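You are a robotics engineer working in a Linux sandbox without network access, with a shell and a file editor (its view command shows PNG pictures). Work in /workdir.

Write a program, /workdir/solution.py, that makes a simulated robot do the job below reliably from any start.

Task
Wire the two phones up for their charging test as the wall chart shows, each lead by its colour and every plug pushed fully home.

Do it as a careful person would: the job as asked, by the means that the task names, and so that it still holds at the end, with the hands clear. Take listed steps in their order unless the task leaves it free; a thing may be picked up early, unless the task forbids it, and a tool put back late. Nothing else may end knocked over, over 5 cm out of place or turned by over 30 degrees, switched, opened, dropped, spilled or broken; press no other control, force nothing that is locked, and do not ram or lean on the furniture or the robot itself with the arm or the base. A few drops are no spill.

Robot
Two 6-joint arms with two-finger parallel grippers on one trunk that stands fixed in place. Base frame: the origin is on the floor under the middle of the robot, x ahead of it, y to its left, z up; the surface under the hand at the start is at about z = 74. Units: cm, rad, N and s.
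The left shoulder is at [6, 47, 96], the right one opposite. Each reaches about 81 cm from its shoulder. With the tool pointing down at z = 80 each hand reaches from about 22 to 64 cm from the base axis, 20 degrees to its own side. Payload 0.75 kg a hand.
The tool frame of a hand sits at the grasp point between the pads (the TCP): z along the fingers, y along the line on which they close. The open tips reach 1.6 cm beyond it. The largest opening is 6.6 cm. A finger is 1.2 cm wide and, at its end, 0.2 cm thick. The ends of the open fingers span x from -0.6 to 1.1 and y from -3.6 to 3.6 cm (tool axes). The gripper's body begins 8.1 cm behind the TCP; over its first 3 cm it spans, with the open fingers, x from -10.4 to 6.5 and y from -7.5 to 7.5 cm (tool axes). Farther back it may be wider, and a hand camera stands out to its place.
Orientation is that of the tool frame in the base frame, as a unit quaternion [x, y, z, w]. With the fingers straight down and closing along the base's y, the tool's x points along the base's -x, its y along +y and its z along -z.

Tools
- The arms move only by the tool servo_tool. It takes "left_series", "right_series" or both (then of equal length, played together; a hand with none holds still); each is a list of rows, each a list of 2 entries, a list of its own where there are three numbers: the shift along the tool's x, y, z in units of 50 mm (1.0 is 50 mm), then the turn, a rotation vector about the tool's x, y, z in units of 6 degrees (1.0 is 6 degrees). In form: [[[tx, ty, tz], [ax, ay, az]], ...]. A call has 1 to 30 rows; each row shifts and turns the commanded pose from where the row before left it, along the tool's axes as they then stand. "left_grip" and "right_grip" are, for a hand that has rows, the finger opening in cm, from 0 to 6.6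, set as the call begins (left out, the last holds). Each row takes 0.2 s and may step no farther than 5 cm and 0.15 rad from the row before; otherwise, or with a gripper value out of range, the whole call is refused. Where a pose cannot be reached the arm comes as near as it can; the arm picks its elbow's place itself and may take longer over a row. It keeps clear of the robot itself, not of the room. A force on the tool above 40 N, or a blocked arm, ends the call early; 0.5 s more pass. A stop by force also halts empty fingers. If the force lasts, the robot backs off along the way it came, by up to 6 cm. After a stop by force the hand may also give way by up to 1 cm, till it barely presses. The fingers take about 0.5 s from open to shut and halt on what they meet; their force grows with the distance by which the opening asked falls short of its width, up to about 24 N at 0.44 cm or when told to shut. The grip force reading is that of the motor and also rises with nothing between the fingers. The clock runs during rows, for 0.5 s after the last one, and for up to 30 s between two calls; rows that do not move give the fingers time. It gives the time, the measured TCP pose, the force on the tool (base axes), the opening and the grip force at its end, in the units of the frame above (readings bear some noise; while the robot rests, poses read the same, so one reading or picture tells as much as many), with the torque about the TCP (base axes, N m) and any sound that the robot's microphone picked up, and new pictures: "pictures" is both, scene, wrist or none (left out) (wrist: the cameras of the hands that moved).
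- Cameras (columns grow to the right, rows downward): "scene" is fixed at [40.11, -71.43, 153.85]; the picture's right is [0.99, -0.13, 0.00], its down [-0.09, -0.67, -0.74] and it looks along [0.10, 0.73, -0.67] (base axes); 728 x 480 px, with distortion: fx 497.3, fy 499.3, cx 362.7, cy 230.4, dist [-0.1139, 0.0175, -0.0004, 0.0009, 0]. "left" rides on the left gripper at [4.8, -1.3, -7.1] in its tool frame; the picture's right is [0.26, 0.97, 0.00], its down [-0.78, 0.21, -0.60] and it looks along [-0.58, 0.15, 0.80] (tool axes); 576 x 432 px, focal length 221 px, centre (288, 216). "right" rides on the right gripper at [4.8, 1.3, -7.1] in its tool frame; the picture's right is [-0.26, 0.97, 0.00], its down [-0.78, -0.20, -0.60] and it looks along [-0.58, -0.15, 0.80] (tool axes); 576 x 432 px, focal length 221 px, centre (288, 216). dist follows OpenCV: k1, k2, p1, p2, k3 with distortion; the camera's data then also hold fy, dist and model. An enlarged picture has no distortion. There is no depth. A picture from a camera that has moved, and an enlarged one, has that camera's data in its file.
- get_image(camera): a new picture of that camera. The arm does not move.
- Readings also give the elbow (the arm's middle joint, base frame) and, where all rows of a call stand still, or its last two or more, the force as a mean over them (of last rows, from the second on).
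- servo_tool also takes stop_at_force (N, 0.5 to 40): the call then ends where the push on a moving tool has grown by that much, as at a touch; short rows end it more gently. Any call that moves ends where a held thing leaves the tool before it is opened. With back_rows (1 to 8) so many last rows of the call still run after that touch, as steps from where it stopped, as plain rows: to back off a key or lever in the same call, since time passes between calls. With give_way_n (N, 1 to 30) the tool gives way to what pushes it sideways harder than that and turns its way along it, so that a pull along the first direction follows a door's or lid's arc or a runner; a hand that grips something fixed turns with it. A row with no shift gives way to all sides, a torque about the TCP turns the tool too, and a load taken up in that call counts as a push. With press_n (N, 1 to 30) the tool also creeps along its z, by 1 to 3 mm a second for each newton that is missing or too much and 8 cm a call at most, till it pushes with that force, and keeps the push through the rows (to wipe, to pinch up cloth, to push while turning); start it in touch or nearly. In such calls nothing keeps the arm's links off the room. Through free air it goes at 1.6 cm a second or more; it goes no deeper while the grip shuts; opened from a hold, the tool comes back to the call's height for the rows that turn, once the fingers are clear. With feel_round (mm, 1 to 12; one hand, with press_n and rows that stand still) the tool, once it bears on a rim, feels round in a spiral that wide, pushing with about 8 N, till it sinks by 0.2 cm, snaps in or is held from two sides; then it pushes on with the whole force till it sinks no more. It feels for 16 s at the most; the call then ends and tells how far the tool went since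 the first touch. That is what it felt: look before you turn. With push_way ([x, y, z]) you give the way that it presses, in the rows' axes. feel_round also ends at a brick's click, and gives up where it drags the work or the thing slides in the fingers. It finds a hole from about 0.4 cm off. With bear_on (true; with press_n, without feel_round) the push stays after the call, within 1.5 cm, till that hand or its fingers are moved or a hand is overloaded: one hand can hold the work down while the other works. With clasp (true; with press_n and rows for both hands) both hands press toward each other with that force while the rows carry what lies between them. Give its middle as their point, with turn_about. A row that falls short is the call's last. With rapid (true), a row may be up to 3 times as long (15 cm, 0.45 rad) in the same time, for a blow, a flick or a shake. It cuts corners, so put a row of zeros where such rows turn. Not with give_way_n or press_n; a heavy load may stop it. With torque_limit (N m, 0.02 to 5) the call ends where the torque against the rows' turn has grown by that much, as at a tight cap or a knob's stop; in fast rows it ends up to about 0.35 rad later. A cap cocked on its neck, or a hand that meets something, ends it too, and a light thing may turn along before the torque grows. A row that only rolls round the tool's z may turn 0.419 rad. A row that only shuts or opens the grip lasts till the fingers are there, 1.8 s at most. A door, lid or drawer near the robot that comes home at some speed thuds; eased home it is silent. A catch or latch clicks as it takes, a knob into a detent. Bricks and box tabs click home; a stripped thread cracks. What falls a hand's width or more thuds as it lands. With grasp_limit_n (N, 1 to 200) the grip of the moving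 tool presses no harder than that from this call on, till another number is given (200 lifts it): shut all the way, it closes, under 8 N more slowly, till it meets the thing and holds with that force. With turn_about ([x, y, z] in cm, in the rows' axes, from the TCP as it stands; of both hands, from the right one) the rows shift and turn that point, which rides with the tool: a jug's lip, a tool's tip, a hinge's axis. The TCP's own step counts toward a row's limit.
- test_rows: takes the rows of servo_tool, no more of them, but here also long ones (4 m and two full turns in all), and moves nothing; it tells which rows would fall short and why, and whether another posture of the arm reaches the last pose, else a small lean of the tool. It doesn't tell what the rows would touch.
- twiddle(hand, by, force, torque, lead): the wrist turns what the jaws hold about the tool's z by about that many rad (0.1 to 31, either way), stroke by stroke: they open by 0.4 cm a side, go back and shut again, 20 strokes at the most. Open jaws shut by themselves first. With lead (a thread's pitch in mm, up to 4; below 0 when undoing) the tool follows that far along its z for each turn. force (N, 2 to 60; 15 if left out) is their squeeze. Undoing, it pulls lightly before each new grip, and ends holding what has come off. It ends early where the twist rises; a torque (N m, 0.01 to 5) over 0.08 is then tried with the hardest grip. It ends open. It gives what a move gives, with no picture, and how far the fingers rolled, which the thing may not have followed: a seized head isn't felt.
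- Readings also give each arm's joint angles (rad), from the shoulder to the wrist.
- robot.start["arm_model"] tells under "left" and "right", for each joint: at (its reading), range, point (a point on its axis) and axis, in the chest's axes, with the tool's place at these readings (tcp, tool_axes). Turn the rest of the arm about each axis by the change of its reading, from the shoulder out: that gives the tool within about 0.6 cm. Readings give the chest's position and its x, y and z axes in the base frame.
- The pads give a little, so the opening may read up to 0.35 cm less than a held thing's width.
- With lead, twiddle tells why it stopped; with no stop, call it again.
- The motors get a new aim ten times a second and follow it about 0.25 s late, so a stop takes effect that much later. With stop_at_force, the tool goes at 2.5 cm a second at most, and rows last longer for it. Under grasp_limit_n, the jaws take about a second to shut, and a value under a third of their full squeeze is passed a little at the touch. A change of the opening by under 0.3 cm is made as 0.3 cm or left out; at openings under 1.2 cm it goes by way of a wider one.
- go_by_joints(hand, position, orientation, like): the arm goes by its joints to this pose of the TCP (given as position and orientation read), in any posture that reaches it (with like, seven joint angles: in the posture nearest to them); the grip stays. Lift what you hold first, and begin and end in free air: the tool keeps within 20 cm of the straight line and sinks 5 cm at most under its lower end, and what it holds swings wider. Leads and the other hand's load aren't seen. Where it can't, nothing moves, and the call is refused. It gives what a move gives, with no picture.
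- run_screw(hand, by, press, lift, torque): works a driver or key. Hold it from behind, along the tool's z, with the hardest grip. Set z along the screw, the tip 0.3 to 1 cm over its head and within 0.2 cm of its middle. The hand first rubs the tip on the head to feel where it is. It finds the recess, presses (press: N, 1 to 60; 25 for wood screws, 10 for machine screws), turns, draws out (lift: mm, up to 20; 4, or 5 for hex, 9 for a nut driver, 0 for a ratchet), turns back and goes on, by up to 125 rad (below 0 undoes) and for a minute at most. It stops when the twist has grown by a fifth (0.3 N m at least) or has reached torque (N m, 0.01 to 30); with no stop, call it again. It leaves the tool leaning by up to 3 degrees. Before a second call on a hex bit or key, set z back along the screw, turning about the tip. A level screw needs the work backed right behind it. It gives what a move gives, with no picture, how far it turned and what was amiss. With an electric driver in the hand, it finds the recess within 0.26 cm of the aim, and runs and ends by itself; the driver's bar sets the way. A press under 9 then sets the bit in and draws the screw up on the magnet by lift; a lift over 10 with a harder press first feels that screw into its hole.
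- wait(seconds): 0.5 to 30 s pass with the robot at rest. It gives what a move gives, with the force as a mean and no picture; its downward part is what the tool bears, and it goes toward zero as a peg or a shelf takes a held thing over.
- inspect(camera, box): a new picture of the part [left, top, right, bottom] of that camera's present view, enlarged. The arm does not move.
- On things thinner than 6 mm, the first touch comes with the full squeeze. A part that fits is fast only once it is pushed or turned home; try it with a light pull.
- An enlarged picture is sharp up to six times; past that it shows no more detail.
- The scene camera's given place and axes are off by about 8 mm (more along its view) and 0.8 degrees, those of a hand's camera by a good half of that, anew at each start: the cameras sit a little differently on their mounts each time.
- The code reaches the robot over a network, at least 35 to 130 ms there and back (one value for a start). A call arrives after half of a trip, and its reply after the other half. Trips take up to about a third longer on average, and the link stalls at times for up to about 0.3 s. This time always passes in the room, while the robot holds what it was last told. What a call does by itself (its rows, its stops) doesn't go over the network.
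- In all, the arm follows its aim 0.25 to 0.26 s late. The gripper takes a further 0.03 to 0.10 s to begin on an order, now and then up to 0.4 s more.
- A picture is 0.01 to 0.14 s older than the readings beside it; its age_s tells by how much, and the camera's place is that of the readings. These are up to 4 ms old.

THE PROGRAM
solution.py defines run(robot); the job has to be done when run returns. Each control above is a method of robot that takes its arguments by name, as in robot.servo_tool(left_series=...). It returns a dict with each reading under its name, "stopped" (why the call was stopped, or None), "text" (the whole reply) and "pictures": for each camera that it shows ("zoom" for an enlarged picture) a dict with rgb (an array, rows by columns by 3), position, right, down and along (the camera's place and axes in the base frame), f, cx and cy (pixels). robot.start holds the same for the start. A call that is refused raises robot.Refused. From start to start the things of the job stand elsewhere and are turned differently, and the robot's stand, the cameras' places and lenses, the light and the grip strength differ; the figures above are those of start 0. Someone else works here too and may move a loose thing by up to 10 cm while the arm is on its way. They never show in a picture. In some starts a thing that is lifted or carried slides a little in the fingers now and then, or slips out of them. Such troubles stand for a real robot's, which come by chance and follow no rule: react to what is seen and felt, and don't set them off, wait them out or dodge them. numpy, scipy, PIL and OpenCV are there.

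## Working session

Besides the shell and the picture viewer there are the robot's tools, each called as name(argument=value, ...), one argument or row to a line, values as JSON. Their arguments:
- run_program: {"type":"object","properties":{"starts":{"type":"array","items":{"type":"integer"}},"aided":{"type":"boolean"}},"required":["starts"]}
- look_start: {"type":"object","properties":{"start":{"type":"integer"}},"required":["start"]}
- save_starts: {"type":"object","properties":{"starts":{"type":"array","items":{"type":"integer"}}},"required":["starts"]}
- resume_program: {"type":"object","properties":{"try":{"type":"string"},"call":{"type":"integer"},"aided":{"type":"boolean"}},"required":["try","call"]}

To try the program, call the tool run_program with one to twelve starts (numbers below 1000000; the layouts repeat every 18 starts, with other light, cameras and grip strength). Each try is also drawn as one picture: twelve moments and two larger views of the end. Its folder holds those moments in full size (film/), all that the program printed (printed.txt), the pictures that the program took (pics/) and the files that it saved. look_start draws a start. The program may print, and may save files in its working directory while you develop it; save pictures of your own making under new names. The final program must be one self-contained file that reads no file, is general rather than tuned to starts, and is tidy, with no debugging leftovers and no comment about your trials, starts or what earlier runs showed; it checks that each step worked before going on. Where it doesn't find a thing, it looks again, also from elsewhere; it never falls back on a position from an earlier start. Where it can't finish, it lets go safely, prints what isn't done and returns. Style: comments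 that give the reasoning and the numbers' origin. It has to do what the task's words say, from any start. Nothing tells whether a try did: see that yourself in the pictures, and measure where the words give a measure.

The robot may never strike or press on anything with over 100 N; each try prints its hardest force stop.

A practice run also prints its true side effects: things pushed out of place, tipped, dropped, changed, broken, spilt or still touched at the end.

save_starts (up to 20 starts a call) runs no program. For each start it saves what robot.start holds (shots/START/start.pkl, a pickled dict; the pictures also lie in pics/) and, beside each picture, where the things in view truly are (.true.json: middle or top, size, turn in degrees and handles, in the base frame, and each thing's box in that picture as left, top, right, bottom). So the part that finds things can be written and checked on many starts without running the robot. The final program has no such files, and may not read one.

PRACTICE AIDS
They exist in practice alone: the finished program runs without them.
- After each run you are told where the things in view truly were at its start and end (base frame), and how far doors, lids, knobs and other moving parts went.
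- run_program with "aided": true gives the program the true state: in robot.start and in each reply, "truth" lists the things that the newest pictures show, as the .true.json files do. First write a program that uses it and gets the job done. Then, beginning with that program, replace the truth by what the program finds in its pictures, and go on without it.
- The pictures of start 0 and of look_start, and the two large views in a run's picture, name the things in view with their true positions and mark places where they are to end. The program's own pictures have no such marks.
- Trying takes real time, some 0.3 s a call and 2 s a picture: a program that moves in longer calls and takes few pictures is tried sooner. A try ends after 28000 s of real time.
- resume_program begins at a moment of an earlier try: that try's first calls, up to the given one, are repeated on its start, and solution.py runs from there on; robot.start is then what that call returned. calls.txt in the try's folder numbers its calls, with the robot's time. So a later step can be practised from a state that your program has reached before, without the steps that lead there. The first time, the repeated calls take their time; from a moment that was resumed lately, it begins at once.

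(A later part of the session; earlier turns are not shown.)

```bash
cd /workdir && cat src/40_arm.py
```

```text
# ---------------------------------------------------------------------------
# The arms.
# ---------------------------------------------------------------------------

JOINTS = [0, 1, 3, 4, 5, 6]  # the third of the seven readings belongs to no joint
FULL_OPEN = 6.6
STILL = [[0.0, 0.0, 0.0], [0.0, 0.0, 0.0]]
# N m per rad: force readings against the joints' lag, with the tool held fast.
STIFFNESS = np.array([77.0, 210.0, 160.0, 50.0, 95.0, 12.0])
# Friction leaves a joint 5 to 15 mrad behind its command. A run-up of three
# times that is sure to take up the lag from one side.
RUN_UP = np.array([0.02, 0.045, 0.045, 0.02, 0.025, 0.025])


def camera_pose(picture):
    axes = np.column_stack([picture["right"], picture["down"], picture["along"]])
    return pose(picture["position"], Rotation.from_matrix(axes).as_matrix())


class Chain:
    """An arm's kinematics, from robot.start["arm_model"]."""

    def __init__(self, start, side):
        model = start["arm_model"][side]
        chest = pose(start["chest position"], np.transpose(start["chest axes"]))
        self.at = np.array(model["at"])[JOINTS]
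        self.limits = np.array(model["range"])[JOINTS]
        self.points = carry(chest, model["point"])[JOINTS]
        self.axes = unit(np.array(model["axis"])[JOINTS] @ chest[:3, :3].T)
        self.tool = chest @ pose(model["tcp"], Rotation.from_matrix(np.transpose(model["tool_axes"])).as_matrix())
        self.offsets = np.zeros(6)  # how far each joint is truly turned beyond its reading

    def forward(self, angles):
        """The tool's pose at these joint readings, and how it shifts and turns (base axes) with each joint."""
        turns = Rotation.from_rotvec(self.axes * (angles + self.offsets - self.at)[:, None]).as_matrix()
        moved, points, axes = np.eye(4), [], []
        for point, axis, matrix in zip(self.points, self.axes, turns):
            points.append(carry(moved, point))
            axes.append(moved[:3, :3] @ axis)
            moved = moved @ pose(point - matrix @ point, matrix)
        tool = moved @ self.tool
        return tool, np.vstack([np.cross(axes, tool[:3, 3] - np.array(points)).T, np.transpose(axes)])

    def slant(self, angles):
        """The tool's true pose in the frame that the robot tells for it, which knows nothing of the offsets."""
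        return inverse(self.forward(angles - self.offsets)[0]) @ self.forward(angles)[0]

    def solve(self, target, angles):
        """Joint angles near `angles` that give the target, or None."""
        scale = np.array([1, 1, 1, 20, 20, 20.0])  # a radian counts like the hand's length
        for _ in range(40):
            tool, rates = self.forward(angles)
            miss = difference(tool, target) * scale
            if np.abs(miss).max() < 0.005:
                return angles
            rates = rates * scale[:, None]
            step = np.linalg.solve(rates.T @ rates + 0.02 * np.eye(6), rates.T @ miss)
            angles = angles + step * min(1.0, 0.3 / np.abs(step).max())
        return None

    def posture(self, target, near):
        """Joint angles for the target with the wrist bent as at the start, or None.

        The same pose can be had with the forearm spun half round and the
        wrist bent the other way. Keeping to one of the two, the wrist never
        has to pass through straight, where the arm cannot follow.
        """
        angles = self.solve(target, near)
        if angles is None:
            return None
        if angles[4] < 0:
            angles = angles * (1, 1, 1, 1, -1, 1) + (0, 0, 0, np.pi, 0, np.pi)
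        return self.solve(target, (angles + np.pi) % (2 * np.pi) - np.pi)

    def ease(self, angles):
        """1 well off the joints' limits, the stretched elbow and the straight wrist; 0 or less at them."""
        if angles is None:
            return 0.0
        room = np.minimum(angles - self.limits[:, 0], self.limits[:, 1] - angles).min()
        return min(1.0, (room - 0.05) / 0.25, (angles[2] - 0.3) / 0.5, (angles[4] - 0.1) / 0.3)

    def glide(self, start, end, step):
        """Poses between two postures: the TCP goes straight, and the wrist's joints turn evenly."""
        first, last = (self.forward(angles)[0][:3, 3] for angles in (start, end))
        count = int(np.ceil(max(np.linalg.norm(last - first) / step, np.abs(end - start).max() / 0.16)))
        freedom = np.array([1, 1, 1, 0.02, 0.02, 0])
        poses = []
        for share in np.arange(1, count) / max(count, 1):
            angles = start + share * (end - start)
            for _ in range(3):
                tool, rates = self.forward(angles)
                rates = rates[:3] * freedom
                miss = first + share * (last - first) - tool[:3, 3]
                angles = angles + freedom * (rates.T @ np.linalg.solve(rates @ rates.T + np.eye(3), miss))
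            poses.append(self.forward(angles)[0])
        return poses


def difference(start, end):
    """Shift and turn from one pose to another, in base axes."""
    return np.r_[end[:3, 3] - start[:3, 3], Rotation.from_matrix(end[:3, :3] @ start[:3, :3].T).as_rotvec()]


def displaced(start, six):
    return pose(start[:3, 3] + six[:3], Rotation.from_rotvec(six[3:]).as_matrix() @ start[:3, :3])


def route(start, targets, step, angle=0.14):
    """Poses on the straight ways from target to target, at most `step` cm and `angle` rad apart."""
    poses = [start]
    for target in targets:
        last, way = poses[-1], difference(poses[-1], target)
        count = int(np.ceil(max(np.linalg.norm(way[:3]) / step, np.linalg.norm(way[3:]) / angle, 1)))
        poses += [displaced(last, way * (k + 1) / count) for k in range(count)]
    return poses[1:]


class Arm:
    """One arm with its camera.

    `tool` is the measured pose and `aim` the commanded one, both set right for
    the joints' offsets. `told` and `sent` are the same as the robot has them.
    """

    def __init__(self, robot, side):
        self.robot, self.side = robot, side
        self.chain = Chain(robot.start, side)
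        self.read(robot.start)
        self.assume(self.tool)
        self.told_mount = inverse(self.told) @ camera_pose(robot.start["pictures"][side])
        self.mount = self.told_mount
        self.twin = None  # the other arm
        self.sounds = []

    def read(self, reply):
        side = self.side
        self.angles = np.array(reply[side + "_joint angles"])[JOINTS]
        self.told = pose(reply[side + "_position"], Rotation.from_quat(reply[side + "_orientation"]).as_matrix())
        self.tool = self.told @ self.chain.slant(self.angles)
        self.load = np.r_[reply.get(side + "_mean force", reply[side + "_wrist_force"]), reply[side + "_torque"]]
        self.opening = reply[side + "_grip_width"]

    def assume(self, aim):
        """Take this pose, close to the tool's, to be the commanded one."""
        self.aim, self.sent = aim, aim @ inverse(self.chain.slant(self.angles))

    def set_offsets(self, offsets):
        self.chain.offsets = offsets
        slant = self.chain.slant(self.angles)
        self.tool, self.aim = self.told @ slant, self.sent @ slant

    def as_told(self, poses):
        """A run of true poses as they have to be commanded."""
        angles = self.angles
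        for target in poses:
            solved = self.chain.solve(target, angles)
            angles = angles if solved is None else solved
            yield target @ inverse(self.chain.slant(angles))

    def play(self, poses, grip=None, rest=0):
        """Command these poses, and then `rest` rows that stand still. True if it ran to its end."""
        rows, last = [], self.sent
        for target in route(last, self.as_told(poses), 4.8, 0.148):
            step = twist(inverse(last) @ target)
            rows.append([(step[:3] / 5.0).tolist(), (np.degrees(step[3:]) / 6.0).tolist()])
            last = target
        rows += [STILL] * rest
        options = {} if grip is None else {self.side + "_grip": float(grip)}
        for first in range(0, len(rows), 30):
            try:
                reply = self.robot.servo_tool(**{self.side + "_series": rows[first:first + 30]}, **options)
            except self.robot.Refused as refusal:
                raise Setback(f"a move was refused ({refusal})") from refusal
            self.read(reply)
            self.twin.read(reply)
            self.sounds += [text for text in reply["text"].splitlines() if text.startswith("heard")]
            if reply["stopped"] or "out of reach" in reply["text"]:
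                # A stop makes both arms forget their aims.
                for arm in (self, self.twin):
                    arm.assume(arm.tool)
                return False
        self.aim, self.sent = [self.aim, *poses][-1], last
        # In free air the tool stays within 1.5 cm of its aim. If not, the reckoning of the aim has slipped.
        if np.linalg.norm(self.load[:3]) < 7:
            pulling = self.sprung(self.tool, -self.load)
            if np.linalg.norm(difference(pulling, self.aim)[:3]) > 2.0:
                note(self, "RESYNC", difference(pulling, self.aim)[:3])  #dev
                self.assume(pulling)
        return True

    def move(self, *targets, step=1.5, **options):
        """Short straight moves, `step` cm a row."""
        return self.play(route(self.aim, targets, step), **options)

    def travel(self, *targets, step=3.5, **options):
        """Long moves through free air, in which the hand may turn a lot."""
        poses, angles = [], self.chain.solve(self.aim, self.angles)
        for target in targets:
            goal = self.chain.posture(target, self.angles if angles is None else angles)
            if angles is None or goal is None:
                poses += route((poses or [self.aim])[-1], [target], step)
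            else:
                poses += self.chain.glide(angles, goal, step) + [target]
            angles = goal
        return self.play(poses, **options)

    def joints_for(self, target):
        angles = self.chain.solve(target, self.angles)
        if angles is None:
            raise Setback("the place is out of reach")
        return angles

    def arrive(self, aim, way, distance):
        """Come to `aim` along the direction `way`, from `distance` cm before it.

        Each joint comes briskly and always from the same side. Its lag is then
        the same each time, to a millimetre at the tool, and so an error that
        was seen after one arrival can be taken off the next aim. Joints that
        the way itself hardly turns get a run-up, which is over by halfway.
        """
        angles = self.joints_for(aim)
        travel = np.linalg.solve(self.chain.forward(angles)[1], np.r_[way * distance, 0, 0, 0])
        extra = np.sign(travel + 0.002) * np.maximum(RUN_UP - 0.6 * np.abs(travel), 0)
        poses = [self.chain.forward(angles - travel * left - extra * run_up)[0]
                 for left, run_up in ((1, 1), (1, 1), (0.8, 0.5), (0.6, 0.1), (0.4, 0), (0.2, 0))]
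        return self.move(*poses, aim, step=2.5, rest=3)

    def sprung(self, aim, wrench):
        """The aim at which the soft joints press with `wrench` (N, N m) more than at `aim`.

        A plain step ahead would press mostly along the arm, not along the step.
        """
        angles = self.chain.solve(aim, self.angles)
        if angles is None:
            raise Setback("the place is out of reach")
        torques = self.chain.forward(self.angles)[1].T @ (wrench * (0.01, 0.01, 0.01, 1, 1, 1))
        return self.chain.forward(angles + torques / STIFFNESS)[0]

    def wrench(self, point, force):
        """A force at a point, as force and torque about the TCP."""
        return np.r_[force, np.cross(point - self.tool[:3, 3], force) / 100.0]

    def relax(self):
        """Stop pressing, so that the hand does not spring when it comes free."""
        for _ in range(3):
            if np.linalg.norm(self.load[:3]) > 5:
                self.move(self.sprung(self.aim, self.load), rest=2)

    def view_of(self, picture):
        told = camera_pose(picture) @ inverse(self.told_mount)
        return View(picture, told @ self.chain.slant(self.angles), self.mount, self.opening)

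    def look(self):
        return self.view_of(self.robot.get_image(camera=self.side)["pictures"][self.side])

    def look_at(self, points, margin=0.0):
        """An enlarged picture that holds these points, and `margin` cm round them."""
        whole = self.robot.start["pictures"][self.side]
        view = View(whole, self.tool, self.mount, self.opening)
        points = np.reshape(points, (-1, 3))
        pixels = view.pixels(points)
        border = margin * view.f / np.linalg.norm(points - view.eye, axis=1).min()
        zoom = np.clip(np.min(view.size / (np.ptp(pixels, axis=0) + 2 * border + 1)), 1.0, 6.0)
        if zoom < 1.1:
            return self.look()
        half = np.ceil(view.size[0] / zoom / 8) * np.array([4, 3])
        middle = np.round(np.clip((pixels.min(0) + pixels.max(0)) / 2, half, view.size - half))
        box = [int(value) for value in np.r_[middle - half, middle + half]]
        return self.view_of(self.robot.inspect(camera=self.side, box=box)["pictures"]["zoom"])

    def find_mount(self, picture):
        """Find where the camera truly sits, from the fingers in its picture."""
        view = View(picture, np.eye(4), self.told_mount, self.opening)
        outline = finger_outline(self.opening)
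        # The mount is off by some millimetres: try shifts of up to 1.3 cm, then fit.
        steps = np.arange(-1.3, 1.31, 0.1)
        shifts = np.stack(np.meshgrid(steps, steps, steps[::2]), -1).reshape(-1, 1, 3)
        pixels, normals = normals_in(view, outline.points + shifts, outline.tangents)
        level = np.log(cv2.GaussianBlur(view.rgb.mean(2), (0, 0), 1.5) + 10)
        contrast = sample(level, pixels + 2.5 * normals) - sample(level, pixels - 2.5 * normals)
        best = pose(shifts[np.clip(contrast, -0.5, 0.5).sum(1).argmax(), 0])
        fit = fit_outline(view, lambda *_: outline, best, spread(0.5, 0.35), 0.25)
        self.mount = inverse(fit.pose) @ self.told_mount
```

```bash
cd /workdir && sed -n 1,260p src/50_hand.py
```

```text
# ---------------------------------------------------------------------------
# A hand at work.
# ---------------------------------------------------------------------------

DOWN = np.array([0.0, 0.0, -1.0])
PAD_GIVE = 0.1  # by so much the opening reads less than a held plug's width
CARRY_HEIGHT = 7.0  # of a plug's axis: over the plugs that are in, yet no long fall if it slips
LOOKOUT_HEIGHT = 11.0  # from here the camera sees the row of sockets under the shut fingers

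# The hand as balls (x, y, z, radius) in tool axes: the fingers' backs and
# knuckles, the rail that they slide on, the two cameras and the wrist.
HAND_BALLS = np.array(
    [(-0.19 - 0.36 * back, y * (1 + 0.25 * back), 1.6 - back, 0.0) for back in range(7) for y in (-0.8, 0.8)]
    + [(x, y, -6.0, 1.9) for x in (-1, 1) for y in (-1.8, 1.8)] + [(0, y, -9.8, 2.2) for y in (-5.4, -2, 2, 5.4)]
    + [(4.8, 0, -8.5, 1.9), (-8.2, 0, -10, 2.6), (-4.5, 0, -11, 2.3), (0, 0, -13, 3.5), (0, 0, -19, 3.5)])
BULKY = HAND_BALLS[:, 3] > 0


def hands_apart(tools, other):
    """The gaps (cm) between a hand at each of these poses and the other one."""
    middles = carry_all(tools, HAND_BALLS[:, :3])
    return np.min([np.linalg.norm(middles - middle, axis=-1) - HAND_BALLS[:, 3] - radius
                   for middle, radius in zip(carry(other, HAND_BALLS[:, :3]), HAND_BALLS[:, 3])], axis=(0, -1))


class Hand(Arm):
    """An arm at work on the bench.

    Its readings stay some millimetres off, differently in each posture. So the
    last steps are steered by close views that hold both the plug and its goal.
    """

    def __init__(self, robot, side, devices):
        super().__init__(robot, side)
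        self.find_mount(robot.start["pictures"][side])
        self.devices = devices
        self.sign = 1 if side == "left" else -1
        self.parking = shift(28, 38 * self.sign, 104) @ hand_axes(90)
        self.ready = self.joints_for(shift(35, 15 * self.sign, 98) @ hand_axes(90))
        self.parked = False
        self.held = None  # the plug's pose in the tool's frame
        self.drag = np.zeros(6)  # the load that the joints' friction alone shows
        self.pressing = np.zeros(6)  # the force and torque last asked for
        self.way_back = []

    # -- Getting about --------------------------------------------------------

    def go(self, *targets, **options):
        if not self.travel(*targets, **options):
            raise Setback("the arm was held up on its way")

    def rise(self):
        """Back away from the devices and up, from wherever the hand is."""
        x, _, z = self.tool[:3, 3]
        if z < 92:
            back = shift(x=-min(3.0, max(0.0, x - 40))) @ self.tool
            self.move(shift(z=1.5) @ back, shift(x=-1, z=94 - z) @ back, step=2.5)

    def park(self):
        for _ in range(3):
            if not self.parked:
                self.rise()
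                self.parked = self.travel(shift(30, self.tool[1, 3], 102) @ hand_axes(90), self.parking, grip=FULL_OPEN)

    def clearance(self, tools, balls=HAND_BALLS):
        """The least gap (cm) between the hand at this pose, or at each of many, and a device."""
        middles = carry_all(np.asarray(tools), balls[:, :3])
        gaps = []
        for device in self.devices:
            for box in DEVICE_BOXES[device.name]:
                outside = np.maximum(carry(inverse(device.pose), middles) @ box[:, :3].T + box[:, 3], 0)
                gaps.append(np.linalg.norm(outside, axis=-1) - balls[:, 3])
        return np.min(gaps, axis=(0, -1))

    def ease_of(self, *targets):
        """How well the arm can take these poses: 1 at best, 0 or less if it cannot."""
        worst, angles = 1.0, self.ready
        for target in targets:
            if worst > 0:
                angles = self.chain.posture(target, angles)
                worst = min(worst, self.chain.ease(angles))
        return worst

    # -- Looking --------------------------------------------------------------

    def look_from(self, x, y, z, axes):
        """Bring the camera to this place, or as near as the arm can, and give its whole view."""
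        self.rise()
        for nearer in (0, 5, 10, 15, 20):
            target = pose((x - nearer / 2, y + nearer * self.sign, z) - carry(axes, self.mount[:3, 3]), axes[:3, :3])
            if self.ease_of(target) > 0.1:
                self.travel(target, rest=2, grip=FULL_OPEN)
                break
        return self.look()

    def look_down(self, x, y):
        """A view from high above (x, y). The camera is mounted 15 degrees askew, which the hand's roll takes out."""
        return self.look_from(x, y, 111, hand_axes(93) @ turn("z", 15 * self.sign))

    def survey(self, devices):
        """Find these devices, looking at their fronts from the likeliest place first and then from elsewhere."""
        for y in (10, 24, -4, 36, -16):
            missing = [device for device in devices if not device.sure]
            if missing:
                view = self.look_from(29, y * self.sign, 101, hand_axes(58 if y < 15 else 68))
                for device in missing:
                    device.spot(view)

    def sight(self, device, pitch, yaw, roll):
        """Measure a device with the hand turned by these angles to its front, 26 cm off, where nothing is in the way.

        Gives the joints' readings and the device's pose in the tool's frame, or None.
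        """
        device.level()
        facing = device.pose @ shift(z=4) @ turn("z", yaw * self.sign)
        eye = carry(facing @ turn("y", pitch - 10), (-26, 0, 0))
        axes = pose(axes=facing[:3, :3]) @ hand_axes(pitch) @ turn("z", roll * self.sign)
        if device.spot(self.look_from(*eye, axes)):
            view = self.look_at(carry(device.pose, DEVICE_OUTLINES[device.name].points), 1.0)
            if device.renew(view, 0.8):
                return self.told, self.angles, inverse(view.tool) @ device.pose
        return None

    def see_plug(self, end, guess, reach):
        """Look closely for a plug that lies within `reach` cm of `guess`, and give the fit."""
        view = self.look_at(carry(guess, end.shape.box), reach + 0.4)
        # It lies flat on the table, unless a cord lifts one end.
        middle = (-end.shape.length / 2, 0, 0)
        guesses = turned(guess, 8, 1, "z", middle) + turned(guess, 10, 2, "y", middle)[1:]
        fit = best_fit(view, end.outline, end.starts(view, guesses, reach), spread(0.3, (2, 3, 4)), 0.15, True)
        keep(fit); note(self, "plug", six(fit.pose), "off", (fit.pose - guess)[:3, 3], fit.share, fit.count)  #dev
        return fit

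    def check_opening(self, end):
        if abs(self.opening + PAD_GIVE - end.shape.width) > 0.2:
            note(self, "opening", self.opening)  #dev
            raise Setback("the plug is not in the fingers")

    def fit_held(self, view, outline_of, starts, reach):
        """Between flat pads the plug can only slide along them and pivot."""
        trust = spread((reach, reach / 5, reach), (4 * reach, 12 * reach, 4 * reach))
        fit = best_fit(view, outline_of, starts, trust, 0.12, any_colour=True)
        keep(fit)  #dev
        change = inverse(self.held) @ inverse(view.tool) @ fit.pose  #dev
        if np.abs(twist(change) * [1, 1, 1, 3, 3, 3]).max() > 0.12 or fit.share < 0.75: note(self, "held change", six(change), fit.share, fit.count, self.opening)  #dev
        if fit.share > 0.5 and fit.count >= 12:
            self.held = inverse(view.tool) @ fit.pose
        return fit.share > 0.5

    def find_held(self, end):
        """Measure afresh how the plug sits in the fingers, where all of its outline shows. Gives the view."""
        self.check_opening(end)
        view = self.look_at(carry(self.tool @ self.held, end.shape.box), 0.6)
        guesses = turned(view.tool @ self.held, 6, 4, "y", (-end.shape.length / 2, 0, 0))
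        if not self.fit_held(view, end.outline, end.starts(view, guesses, 0.5), 0.4):
            raise Setback("the plug cannot be made out in the fingers")
        return view

    def tip(self, end):
        """The pose of the held plug's tip in the socket's frame."""
        return inverse(end.socket()) @ self.tool @ self.held @ shift(x=end.shape.tip)

    def see_socket(self, end, reach, follow=True):
        """Measure the device anew, `follow` small shifts of the held plug, and give the tip's pose."""
        self.check_opening(end)
        view = self.look_at(np.vstack([carry(self.tool @ self.held, end.shape.box), end.front()]))
        if follow and not self.fit_held(view, end.outline_at_socket, [view.tool @ self.held], 0.15):
            raise Miss("the plug has shifted in the fingers")
        end.device.renew(view, reach, (end.shape, view.tool @ self.held))
        tip = self.tip(end)
        note(self, "tip", six(tip), end.device.fit)  #dev
        return tip

    def see_seated(self, end, nearer):
        """Look at a plug that was put in. Gives its pose in the socket's frame, or None if it is gone."""
        self.rise()
        lookout = shift(x=nearer) @ self.lookout(end, inverse(end.grip(end.pitch)))
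        self.go(shift(z=3) @ lookout, lookout, rest=2, grip=FULL_OPEN)
        end.device.renew(self.look_at(end.front(), 1.5), 2.0)
        view = self.look_at(carry(end.socket(), end.shape.box), 2.5)
        end.device.renew(view, 0.2)
        # Its tip keeps the plug at the socket; it may stand out, and a short tip lets it sag or lean.
        play, fits = 5 / end.shape.tip, []
        trust = spread((0.4, 0.06, 0.06), (3, play, play))
        for out, sag, lean in [(0, 0, 0), *spots((0.1, 0.5 * end.shape.tip), (0, -2 * play), (-2 * play, 0, 2 * play))]:
            guess = end.socket() @ turn("z", lean) @ turn("y", sag) @ shift(x=-out)
            fits.append(fit_outline(view, end.outline_at_socket, guess, trust, 0.25, any_colour=True))
            if fits[-1].share > 0.85:
                break
        fit = max(fits, key=lambda fit: fit.share)
        keep(fit); note(self, "SEATED", end, six(inverse(end.socket()) @ fit.pose), fit.share, fit.count, end.device.fit)  #dev
        return inverse(end.socket()) @ fit.pose if fit.share > 0.55 else None

    # -- Taking a plug --------------------------------------------------------

    @staticmethod
    def hover(taking):
        """Back along the fingers from a grip: the camera sees little that is straight below the hand."""
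        return shift(z=2.5) @ taking @ shift(z=-6.5)

    def taking_merit(self, taking):
        """How good this pose is for taking a plug from the table: 1 at best, 0 or less if impossible."""
        merit, hover = min(1.0, self.clearance(taking) / 2.0), self.hover(taking)
        return min(merit, self.ease_of(shift(z=8) @ hover, hover, taking)) if merit > 0 else 0.0

    def putting_merit(self, end, pitch):
        """The same for putting the plug in with a grip at this pitch. It sits best in the fingers at 56 degrees."""
        grip = end.grip(pitch)
        seated = end.socket() @ grip
        # Shut on a plug that is home, the fingers are 0.7 cm from the front at best; the rest should keep 2 cm off.
        merit = min(1.0, self.clearance(seated) / 0.7, self.clearance(shift(x=-2) @ seated, HAND_BALLS[BULKY]) / 2.0)
        if merit > 0:
            merit = min(merit, self.ease_of(self.lookout(end, inverse(grip)), shift(x=-6) @ seated, seated))
        return max(0.0, merit) * (1 - abs(pitch - 56) / 80) * (1 - abs(end.roll) / 120)

    def close_on(self, end, plug, grip, way, see, leeway=0.3):
        """Come along `way` to this grip, its height right to `leeway` cm, and shut the fingers.

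        see(pose) gives the plug's pose anew.
        """
        aim = pose(-2.2 * way) @ plug @ grip
        for attempt in range(5):
            if not self.arrive(aim, way, 3.0):
                raise Setback("the arm was held up on its way to the plug")
            plug = see(plug)
            ahead, aside, above = carry(inverse(plug) @ self.tool, FINGER_NEAR) - carry(grip, FINGER_NEAR)
            note(self, "take", np.array([ahead, aside, above]), six(inverse(plug) @ self.tool @ inverse(grip)), self.load[:3])  #dev
            # More than 8 N upward is the table, or a cord under the fingers: it is no use to aim lower.
            down = self.load[2] > 8
            if attempt and abs(ahead) < 0.33 and abs(aside) < 0.5 and (abs(above) < leeway or down and above < 0.55):
                break
            # Aimed a little low, as the table stops the fingers at the right height.
            goal = shift(z=above + 0.15 if down else -leeway / 3) @ plug @ grip
            aim = displaced(self.aim, difference(self.tool, goal))
        self.held = inverse(self.tool) @ plug
        self.held[1, 3] = 0
        if self.load[2] > 11:
            # Fingers that press hard on the mat stick to it as they shut.
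            self.move(self.sprung(self.aim, self.load * (1 - 7 / self.load[2])), rest=1)
        if not self.play([], grip=0, rest=5):
            self.play([], grip=0, rest=5)
        # A cord that is caught as well, if only in the plug's rounded corner, adds 0.05 cm or more.
        excess = self.opening + PAD_GIVE - end.shape.width
        end.snagged = excess > 0.045
        if end.snagged or excess < -0.2:
            note(self, "opening", self.opening)  #dev
            self.let_go(end)
            raise Setback("a cord is caught in the fingers" if end.snagged else "the fingers have missed the plug")
        return plug

    def grasp(self, end, plug, pitch, high=False):
        """Take hold of the plug that was seen lying at `plug`. Gives the pose where it was.

        With a `high` grip the fingers' ends pass over a cord, 0.4 cm thick, that lies beside it.
        """
        grip = shift(z=0.48 * high) @ end.grip(pitch)
        hover = self.hover(plug @ grip)
        self.rise()
```

```bash
cd /workdir && sed -n 260,502p src/50_hand.py; cat src/55_overview.py
```

```text
        self.rise()
        self.go(shift(z=8) @ hover, hover, rest=2, grip=end.shape.width + 1.8)
        return self.close_on(end, self.see_plug(end, plug, 2.2), grip, DOWN,
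                             lambda last: self.see_plug(end, last, 0.8), 0.1 if high else 0.3)

    def grasp_at_socket(self, end, depth):
        """Take hold of a plug whose shoulder is at this depth. Set by the socket, the fingers square the plug."""
        def see(_):
            end.device.renew(self.look_at(end.front()), 1.0)
            return end.socket() @ shift(x=depth)
        grip = end.grip(end.pitch)
        self.play([], grip=end.shape.width + 2.4, rest=2)
        # From behind, which keeps the fingers off the supply's knobs.
        self.close_on(end, end.socket() @ shift(x=depth), grip, (end.socket() @ grip)[:3, 2], see)

    def check_grip(self, end):
        view = self.find_held(end)
        if overlaid(view, end.shape, view.tool @ self.held):
            raise Setback("another cord lies across the plug")

    def lift(self, back=0.0):
        """Take the gripped plug off the table, first drawing it `back` cm out from under what may lie on it."""
        self.relax()
        out = pose(-back * (self.tool @ self.held)[:3, 0]) @ self.aim
        self.move(shift(z=0.8) @ self.aim, shift(z=1.0) @ out, shift(z=3.2) @ out, step=1.0, rest=2)

    def carry_to(self, goal):
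        """Carry the lifted plug to this pose of the tool, far enough back to pass the devices."""
        lift = max(0.0, TABLE + CARRY_HEIGHT - (self.tool @ self.held)[2, 3])
        balls = np.vstack([HAND_BALLS, np.r_[carry(self.held, (1.0, 0, 0)), 1.0]])
        for back in (0, 3, 6, 9):
            lifted = shift(-min(back, 3), 0, lift) @ self.tool
            between = shift(x=-back) @ displaced(lifted, difference(lifted, goal) / 2)
            way = [lifted, between, goal] if back else [lifted, goal]
            gaps = self.clearance(route(lifted, way, 2.0), balls)
            if gaps.min() > min(3.0, gaps[-1] - 0.3):
                break
        # Tipped down, the wrist stays bent where the arm would otherwise not get through.
        way = [max((tool @ turn("y", degrees) for degrees in (0, 10, 20)),
                   key=lambda tipped: min(0.3, self.ease_of(tipped))) for tool in way[:-1]]
        self.go(*way, goal, step=2.0, rest=2)

    def let_go(self, end):
        """Open the fingers and take them up and back. Going back, the hand drifts sideways by a centimetre."""
        back = -(self.tool @ self.held)[:3, 0]
        self.play([], grip=end.shape.width + 2.4, rest=3)
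        self.held = None
        self.move(pose(0.6 * back) @ shift(z=1.8) @ self.aim, pose(3.5 * back) @ shift(z=5) @ self.aim, rest=2)

    def put_down(self, end, plug):
        """Lay the held plug on the table at this pose. The fingers are opened whatever happens."""
        try:
            if self.opening > 0.3:
                lying = plug @ inverse(self.held)
                self.carry_to(shift(z=CARRY_HEIGHT - 1) @ lying)
                self.move(displaced(self.aim, difference(self.tool, shift(z=0.2) @ lying)), step=1.0, rest=2)
        finally:
            self.let_go(end)

    # -- Putting it in --------------------------------------------------------

    def lookout(self, end, held):
        return end.socket() @ shift(-end.shape.tip - 5.5, 0, LOOKOUT_HEIGHT - end.place[2, 3]) @ inverse(held)

    def tool_at(self, end, depth, offset=(0, 0)):
        """The tool's pose with the plug square to its socket, its tip `depth` cm inside and `offset` (y, z) aside."""
        return end.socket() @ shift(depth - end.shape.tip, *offset) @ inverse(self.held)

    def approach(self, end, depth, offset=(0, 0)):
        if self.clearance(self.tool_at(end, end.shape.tip)) < 0.15:
            raise Setback("the plug has slid too far in the fingers")
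        aim = displaced(self.aim, difference(self.tool, self.tool_at(end, depth, offset)))
        if not self.arrive(aim, end.socket()[:3, 0], 2.0):
            raise Setback("the arm was held up before the socket")

    def bring(self, end):
        """Carry the plug that was just lifted to 4.5 cm before its socket."""
        self.carry_to(self.lookout(end, self.held))
        self.see_socket(end, 2.0, follow=False)
        self.go(self.tool_at(end, -4.5), step=1.5)

    def slip(self, end):
        """The way (y, z of the socket) in which the tip slides over the front when it is driven against it.

        The arm is stiff along itself and soft across, so it gives way sideways.
        """
        rates = end.socket()[:3, :3].T @ self.chain.forward(self.angles)[1][:3]
        give = rates @ (rates / STIFFNESS).T
        return unit(-give[1:, 0] / give[0, 0])

    def sweep(self, end, across):
        """Let the tip slide over the hole, `across` cm beside its middle, so that it drops in.

        The hole leaves 0.5 mm all round, less than the arm can be placed to. A
        slide finds it from 1.2 mm beside its line and anywhere along it.
        Gives the tip's pose in the socket's frame.
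        """
        along = self.slip(end)
        aside = np.array([-along[1], along[0]])
        offset = across * aside - 0.28 * along
        for _ in range(6):
            # Come in by stages: the depth is the least certain of what is seen.
            first = self.tip(end)[0, 3] < -1.5
            self.approach(end, -0.9 if first else -0.45, offset)
            tip = self.see_socket(end, 0.6 if first else 0.4)
            miss = offset - tip[1:3, 3]
            if (abs(miss @ aside) < 0.1 and abs(miss @ along) < 0.16 and -0.7 < tip[0, 3] < -0.1
                    and np.abs(twist(tip)[3:]).max() < np.radians(2)):
                break
        self.drag, axes = self.load, end.socket()[:3, :3]
        steps = np.arange(0.13, 0.85 - tip[0, 3], 0.13)
        self.play([pose(axes @ (step, *(miss * min(1.0, step / 0.4)))) @ self.aim for step in steps], rest=3)
        tip = self.see_socket(end, 0.4)
        note(self, "SWEEP", across, along, tip[:3, 3], axes.T @ (self.load - self.drag)[:3])  #dev
        if np.hypot(*tip[1:3, 3]) > 0.35 or (tip[0, 3] < 0.35 and tip[1:3, 3] @ along > 0.2):
            raise Miss("the tip slid past the hole")
        return tip

    def bear(self, point, force, wiggle=()):
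        """Press with `force` (N) at `point`, beyond the joints' drag. `wiggle`: degrees to roll the wrist by, in turn.

        The readings scatter by 1.5 N, so only part of what they show amiss is made good at a time.
        """
        wanted = self.wrench(point, force)
        aim = self.sprung(self.aim, wanted - self.pressing + 0.6 * (self.pressing + self.load - self.drag))
        self.pressing = wanted
        return self.move(*(aim @ turn("z", degrees) for degrees in wiggle), aim, step=1.2, rest=3)

    def push_home(self, end, tip, enough=17):
        """Push straight, harder by steps, till the plug is heard to snap in, or is seen home under `enough` N.

        A plug snaps at 13 to 16 N, and the supply and the holder slide at about
        17. The wiggle takes off some friction, and leaning down adds to their grip.
        """
        self.pressing, self.sounds, start = self.drag - self.load, [], end.socket()
        # By 11.5 N a tip that is in the hole has gone on by a quarter of its length; one on the rim has not.
        least = min(tip[0, 3] + 0.14 * end.shape.tip, 0.6 * end.shape.tip)
        for force in (7, 10, 11.5, 13, 14, 15, 16, 17, 18.5, 20, 22):
            # In the hole's mouth the tip is steered to the middle.
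            axes = end.socket()[:3, :3]
            sideways = -axes[:, 1:] @ unit(tip[1:3, 3]) if tip[0, 3] < 0.25 else DOWN
            went = self.bear(carry(end.socket(), tip[:3, 3]), force * axes[:, 0] + 2.0 * sideways, (3, -3, 3, -3))
            if any("snap" in sound for sound in self.sounds):
                note(self, "push", force, tip[:3, 3], end.socket()[:3, :3].T @ (self.load - self.drag)[:3], True)  #dev
                return
            tip = self.see_socket(end, 0.5)
            slid = (inverse(start) @ end.socket())[0, 3]
            note(self, "push", force, tip[:3, 3], end.socket()[:3, :3].T @ (self.load - self.drag)[:3], "slid", slid)  #dev
            # Short of its catch, a plug stands out by 0.2 cm.
            if force >= enough and tip[0, 3] > end.shape.tip - 0.07:
                return
            if slid > 1.0:
                raise Setback("the device slides away before the plug is home")
            if not went or (force > 11 and tip[0, 3] < least) or (force > 8 and tip[0, 3] < 0.12):
                break
        raise Miss("the plug does not go in")

    def draw_out(self, end):
        """Back off from the socket, to where the plug hangs free."""
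        self.relax()
        out = min(self.tip(end)[0, 3], -3.0)
        self.move(displaced(self.aim, difference(self.tool, self.tool_at(end, out))), step=0.7, rest=2)

    def put_in(self, end):
        for across in (0, 0.1, -0.1, 0.19, -0.19, 0.04):
            # From here the plug's shoulder shows against the plain front, below the socket.
            self.approach(end, -2.5)
            self.find_held(end)
            self.see_socket(end, 0.8, follow=False)
            try:
                return self.push_home(end, self.sweep(end, across))
            except Miss as miss:
                note(self, "MISS", miss)  #dev
                self.draw_out(end)
        raise Setback("the plug does not go in")

    def put_back_in(self, end):
        """Push a loosened plug home, or else put it in anew. One that was not out past its catch makes no sound."""
        try:
            self.relax()
            self.drag = np.zeros(6)
            self.push_home(end, self.see_socket(end, 0.6, follow=False), 14)
        except Miss as miss:
            note(self, "MISS", miss)  #dev
            self.draw_out(end)
            self.put_in(end)

    # -- Holding the meter down -----------------------------------------------

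    def holds(self, meter):
        """Tool poses within reach that set the fingers' ends on the meter's top, and their y on the meter."""
        depth, half, height = DEVICE_SIZES["meter"]
        places = spots(np.linspace(2.5, depth - 2, 5), np.linspace(2 - half, half - 2, 9), height)
        points, shoulder = carry(meter.pose, places), self.chain.points[1]
        outward = np.degrees(np.arctan2(*(points.mean(0) - shoulder)[1::-1]))
        tools = []
        for inward, pitch, roll in spots((-15, 0, 15, 30, 45, 60), (20, 30, 42, 55), (-60, -30, 0, 30, 60)):
            axes = turn("z", outward - self.sign * inward) @ hand_axes(pitch) @ turn("z", roll)
            tools += [pose(point, axes[:3, :3]) for point in points - carry(axes, FINGER_NEAR)]
        tools, sides = np.array(tools), np.resize(places[:, 1], len(tools))
        # The wrist is 20 cm behind the TCP; at 60.6 cm from the shoulder the elbow is straight.
        near = np.linalg.norm(tools[:, :3, 3] - 20 * tools[:, :3, 2] - shoulder, axis=1) < 59
        return tools[near], sides[near]

    def best_hold(self, end, other, holds):
        """Where to press on the meter while the other hand is at `other`: (merit up to 1, tool pose or None).

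        The nearer to the plug's line, the less the meter can turn about the fingers.
        """
        tools, sides = holds
        if len(tools):
            gaps = np.minimum(hands_apart(tools, other), 1.5 + self.clearance(tools, HAND_BALLS[BULKY]))
            askew = np.abs(tools[:, 2, 1]) + np.abs(tools[:, 2, 2] + 0.67)
            merits = np.minimum(gaps, 5.0) / 5.0 * (1 - np.abs(sides - end.place[1, 3]) / 50 - askew / 5)
            for index in np.argsort(-merits)[:60]:
                if gaps[index] > 1.0 and self.ease_of(*self.hold_way(tools[index])) > 0.15:
                    self.gap = gaps[index]  #dev
                    return merits[index], tools[index]
        return 0.0, None

    def hold_way(self, tool):
        """From its own side and from above, over the supply's top."""
        above = shift(z=4.0) @ tool
        return [shift(-3, 14 * self.sign, 10) @ above, shift(z=5) @ above @ shift(z=-3), above, tool]

    def hold_down(self, tool):
        """Set the shut fingers on the meter and press down with 20 N, which trebles its grip on the mat."""
        self.parked = False
        self.way_back = self.hold_way(tool)[-2::-1]
        self.go(*self.way_back[::-1], grip=0)
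        self.move(shift(z=-3.0) @ tool, step=0.7, rest=2)
        note(self, "hold touch", difference(self.tool, self.aim)[:3], self.load[:3], self.gap)  #dev
        self.drag, self.pressing = np.zeros(6), -self.load
        for _ in range(2):
            self.bear(carry(self.tool, FINGER_NEAR), 20 * DOWN)
        note(self, "hold", difference(tool, self.tool)[:3], self.load[:3])  #dev
        if self.load[2] < 12 or abs(self.tool[2, 3] - tool[2, 3]) > 4:
            raise Setback("the other hand cannot hold the meter down")

    def release(self):
        self.relax()
        self.move(shift(z=3) @ self.aim)
        self.parked = self.travel(*self.way_back, self.parking)


# ---------------------------------------------------------------------------
# The bench from above: which plug should go in next, and where one can wait.
# ---------------------------------------------------------------------------

CORD = 37.0  # its length between the plugs' sleeves


def bow(first, second):
    """Points along a lead whose plugs are at these poses. The cord is stiff and takes a smooth bow."""
    tails = [carry(plug, (-3.5, 0, 0)) for plug in (first, second)]
    out = 0.6 * np.sqrt(max(CORD ** 2 - np.sum((tails[0] - tails[1]) ** 2), 100))
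    t = np.linspace(0, 1, 40)[:, None]
    return ((1 - t) ** 3 * tails[0] + 3 * t * (1 - t) ** 2 * (tails[0] - out * first[:3, 0])
            + 3 * t ** 2 * (1 - t) * (tails[1] - out * second[:3, 0]) + t ** 3 * tails[1])


def waist(plug):
    """Where the fingers take a plug."""
    return carry(plug, (-1.6, 0, 0))


class Overview:
    """The loose plugs as a hand sees them from above.

    The cord of a plug that is in hangs over the bench, and a finger that
    presses it down levers that plug loose. So no plug should be left to lie
    where another one's cord will hang. And a lead of the left wing must not
    get linked with one of the right: they are too short for that.
    """

    def __init__(self, hand, ends, x, y):
        self.hand, self.ends = hand, ends
        self.plan = Plan(hand.look_down(x, y))
        self.plugs = {}  # poses by end
        self.crowded = {}  # by end: is another cord in the fingers' way?
        for colour in sorted({end.colour for end in ends if not end.home}):
            loose = sorted((end for end in ends if end.colour == colour and not end.home),
                           key=lambda end: end.socket()[1, 3])
            found = self.loose_plugs(loose[0], y)
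            for rank, end in enumerate(loose):
                fitting = sorted((plug for plug in found if plug[0] is end.shape), key=lambda plug: plug[1][1, 3])
                if fitting:
                    # Of two banana plugs the left one goes to the left socket, so the lead isn't twisted.
                    _, self.plugs[end], self.crowded[end] = (
                        fitting[rank] if len(fitting) == len(loose) == 2
                        else min(fitting, key=lambda plug: abs(plug[1][1, 3] - end.socket()[1, 3])))

    def loose_plugs(self, end, y):
        """The plugs of this end's colour near y, each checked in an enlarged picture: (shape, pose, crowded)."""
        solids = [(box_solid((-4.5, -1.6, -1.5), (0, 1.6, 1.5)), other.socket()) for other in self.ends if other.home]
        for device in self.hand.devices:
            depth, half, height = DEVICE_SIZES[device.name]
            solids.append((box_solid((-0.8, -half - 0.8, 0), (depth + 0.8, half + 0.8, height + 0.5)), device.pose))
        found = []
        for middle in self.plan.plugs(end.colour, solids)[:4]:
            if abs(middle[1, 3] - y) < 30 and len(found) < 2 - end.partner.home:
                view, fits = self.hand.look_at(carry(middle, spots((-3, 3), (-3, 3), 0))), {}
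                for rival in {end.shape: end, end.partner.shape: end.partner}.values():
                    guess = middle @ shift(x=rival.shape.length / 2)
                    start = slide_outline(view, rival.outline, turned(guess, 6, 2), 0.8, 0.08, (-1, 0, 1))
                    fits[rival.shape] = fit_outline(view, rival.outline, start, spread(0.7, (3, 3, 8)), 0.3)
                shape, fit = max(fits.items(), key=lambda item: item[1].share)
                keep(fit); note(self.hand, "loose", end.colour, shape.name, six(fit.pose), [round(f.share, 2) for f in fits.values()], fit.count, crowded(view, shape, fit.pose), overlaid(view, shape, fit.pose))  #dev
                if fit.share > 0.55 and fit.count > 45:
                    lying = upright(*fit.pose[:2, 3], TABLE + shape.height / 2, heading(fit.pose))
                    found.append((shape, lying, crowded(view, shape, fit.pose)))
        return found

    def course(self, end):
        """Points under this end's cord, once the plug is in."""
        far = self.plugs.get(end.partner, end.partner.socket())
        return np.vstack([carry(end.socket(), spots(-np.arange(13.0), 0, 0)), bow(end.socket(), far)])

    def beyond(self, end, y):
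        """The loose plugs of the other wing that this end would be past, or abreast of, at y."""
        return [other for other, plug in self.plugs.items()
                if other.wing != end.wing and end.wing * (y - plug[1, 3]) < 1]

    def tangle(self):
        """Two ends, of the left and of the right wing, whose plugs lie past each other; or None."""
        return next(((end, other) for end, plug in self.plugs.items() for other in self.beyond(end, plug[1, 3])
                     if end.wing > 0 and end.moves + other.moves < 2), None)

    def upper(self, first, second):
        """Of two ends whose leads cross, the one that is on top: it can be lifted back across the other.

        The lead beneath shows as two pieces that touch the other's colour.
        """
        x, y, _ = (self.plugs[first] + self.plugs[second])[:3, 3] / 2
        self.hand.look_down(26, y)
        colours = colour_maps(self.hand.look_at(spots((x - 22, x - 3), (y - 8, y + 8), TABLE)))
        masks, pieces = [(colours[end.colour] > 0.5).astype(np.uint8) for end in (first, second)], []
        for own, other in (masks, masks[::-1]):
            _, labels, sizes, _ = cv2.connectedComponentsWithStats(own)
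            touching = np.unique(labels[own * cv2.dilate(other, np.ones((11, 11))) > 0])
            pieces.append(np.sum(sizes[touching, cv2.CC_STAT_AREA] > 60))
        note(self.hand, "UPPER", first, second, pieces)  #dev
        return first if pieces[0] < pieces[1] else second

    def covered_by(self, end):
        """The other leads' plugs that this end's cord would hang over or shut in, unless moved twice already."""
        shut_in = self.beyond(end, end.socket()[1, 3])
        return [other for other, plug in self.plugs.items() if other.colour != end.colour and other.moves < 2
                and (other in shut_in or nearest(waist(plug), self.course(end)) < 3.0)]

    def side(self, end):
        """1 if this end goes to the left of its partner, else -1."""
        return 1 if end.socket()[1, 3] > end.partner.socket()[1, 3] else -1

    def hemmed_in(self, end):
        """Should this plug first be taken away from another cord? After two moves only a caught cord counts."""
        return end.snagged or self.crowded[end] and end.moves < 2

    def hindrance(self, end):
        """0 if this end can go in now. Worst of all is to carry it across its own lead."""
        crossing = (end.partner in self.plugs
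                    and self.side(end) * (end.socket()[1, 3] - self.plugs[end.partner][1, 3]) < 5)
        return 6 * crossing + 2 * self.hemmed_in(end) + len(self.covered_by(end))

    def spots_for(self, end, pull, shunned=()):
        """Poses at which this end's plug can wait, the best first.

        They are bare all round, off the cords of the `shunned` ends, on its own wing and near
        to where it lies; `pull` (0 to 1) says how far nearness to its socket counts instead.
        """
        plug, socket = self.plugs[end], end.socket()
        places = spots(np.arange(34, 50.0), np.arange(-42, 43.0), plug[2, 3])
        waists = places - (1.6, 0, 0)
        worth = np.min([self.plan.room(waists) - 1.2] + [self.plan.room(waists + (x, 0, 0)) for x in (-2.5, 3)], axis=0)
        worth = 2 * np.minimum(worth, 1.8)
        for other in self.ends:
            limits = [self.plugs[other][1, 3]] if other in self.plugs else []
            if other.colour != end.colour and (other.home or other in shunned):
                worth += np.minimum(nearest(waists, self.course(other)), 4.5)
                limits.append(other.socket()[1, 3])
            for y in limits if other.wing != end.wing else ():
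                worth += 2 * np.clip(end.wing * (places[:, 1] - y), -3, 3)
        if end.partner in self.plugs:
            worth += np.clip(self.side(end) * (places[:, 1] - self.plugs[end.partner][1, 3]), -4, 4)
        worth -= (1 - 0.7 * pull) * np.linalg.norm(places - plug[:3, 3], axis=1) / 6
        worth -= pull * np.abs(places[:, 1] - socket[1, 3]) / 12
        return [upright(*places[index], heading(socket)) for index in np.argsort(-worth)[:300:3]]
```

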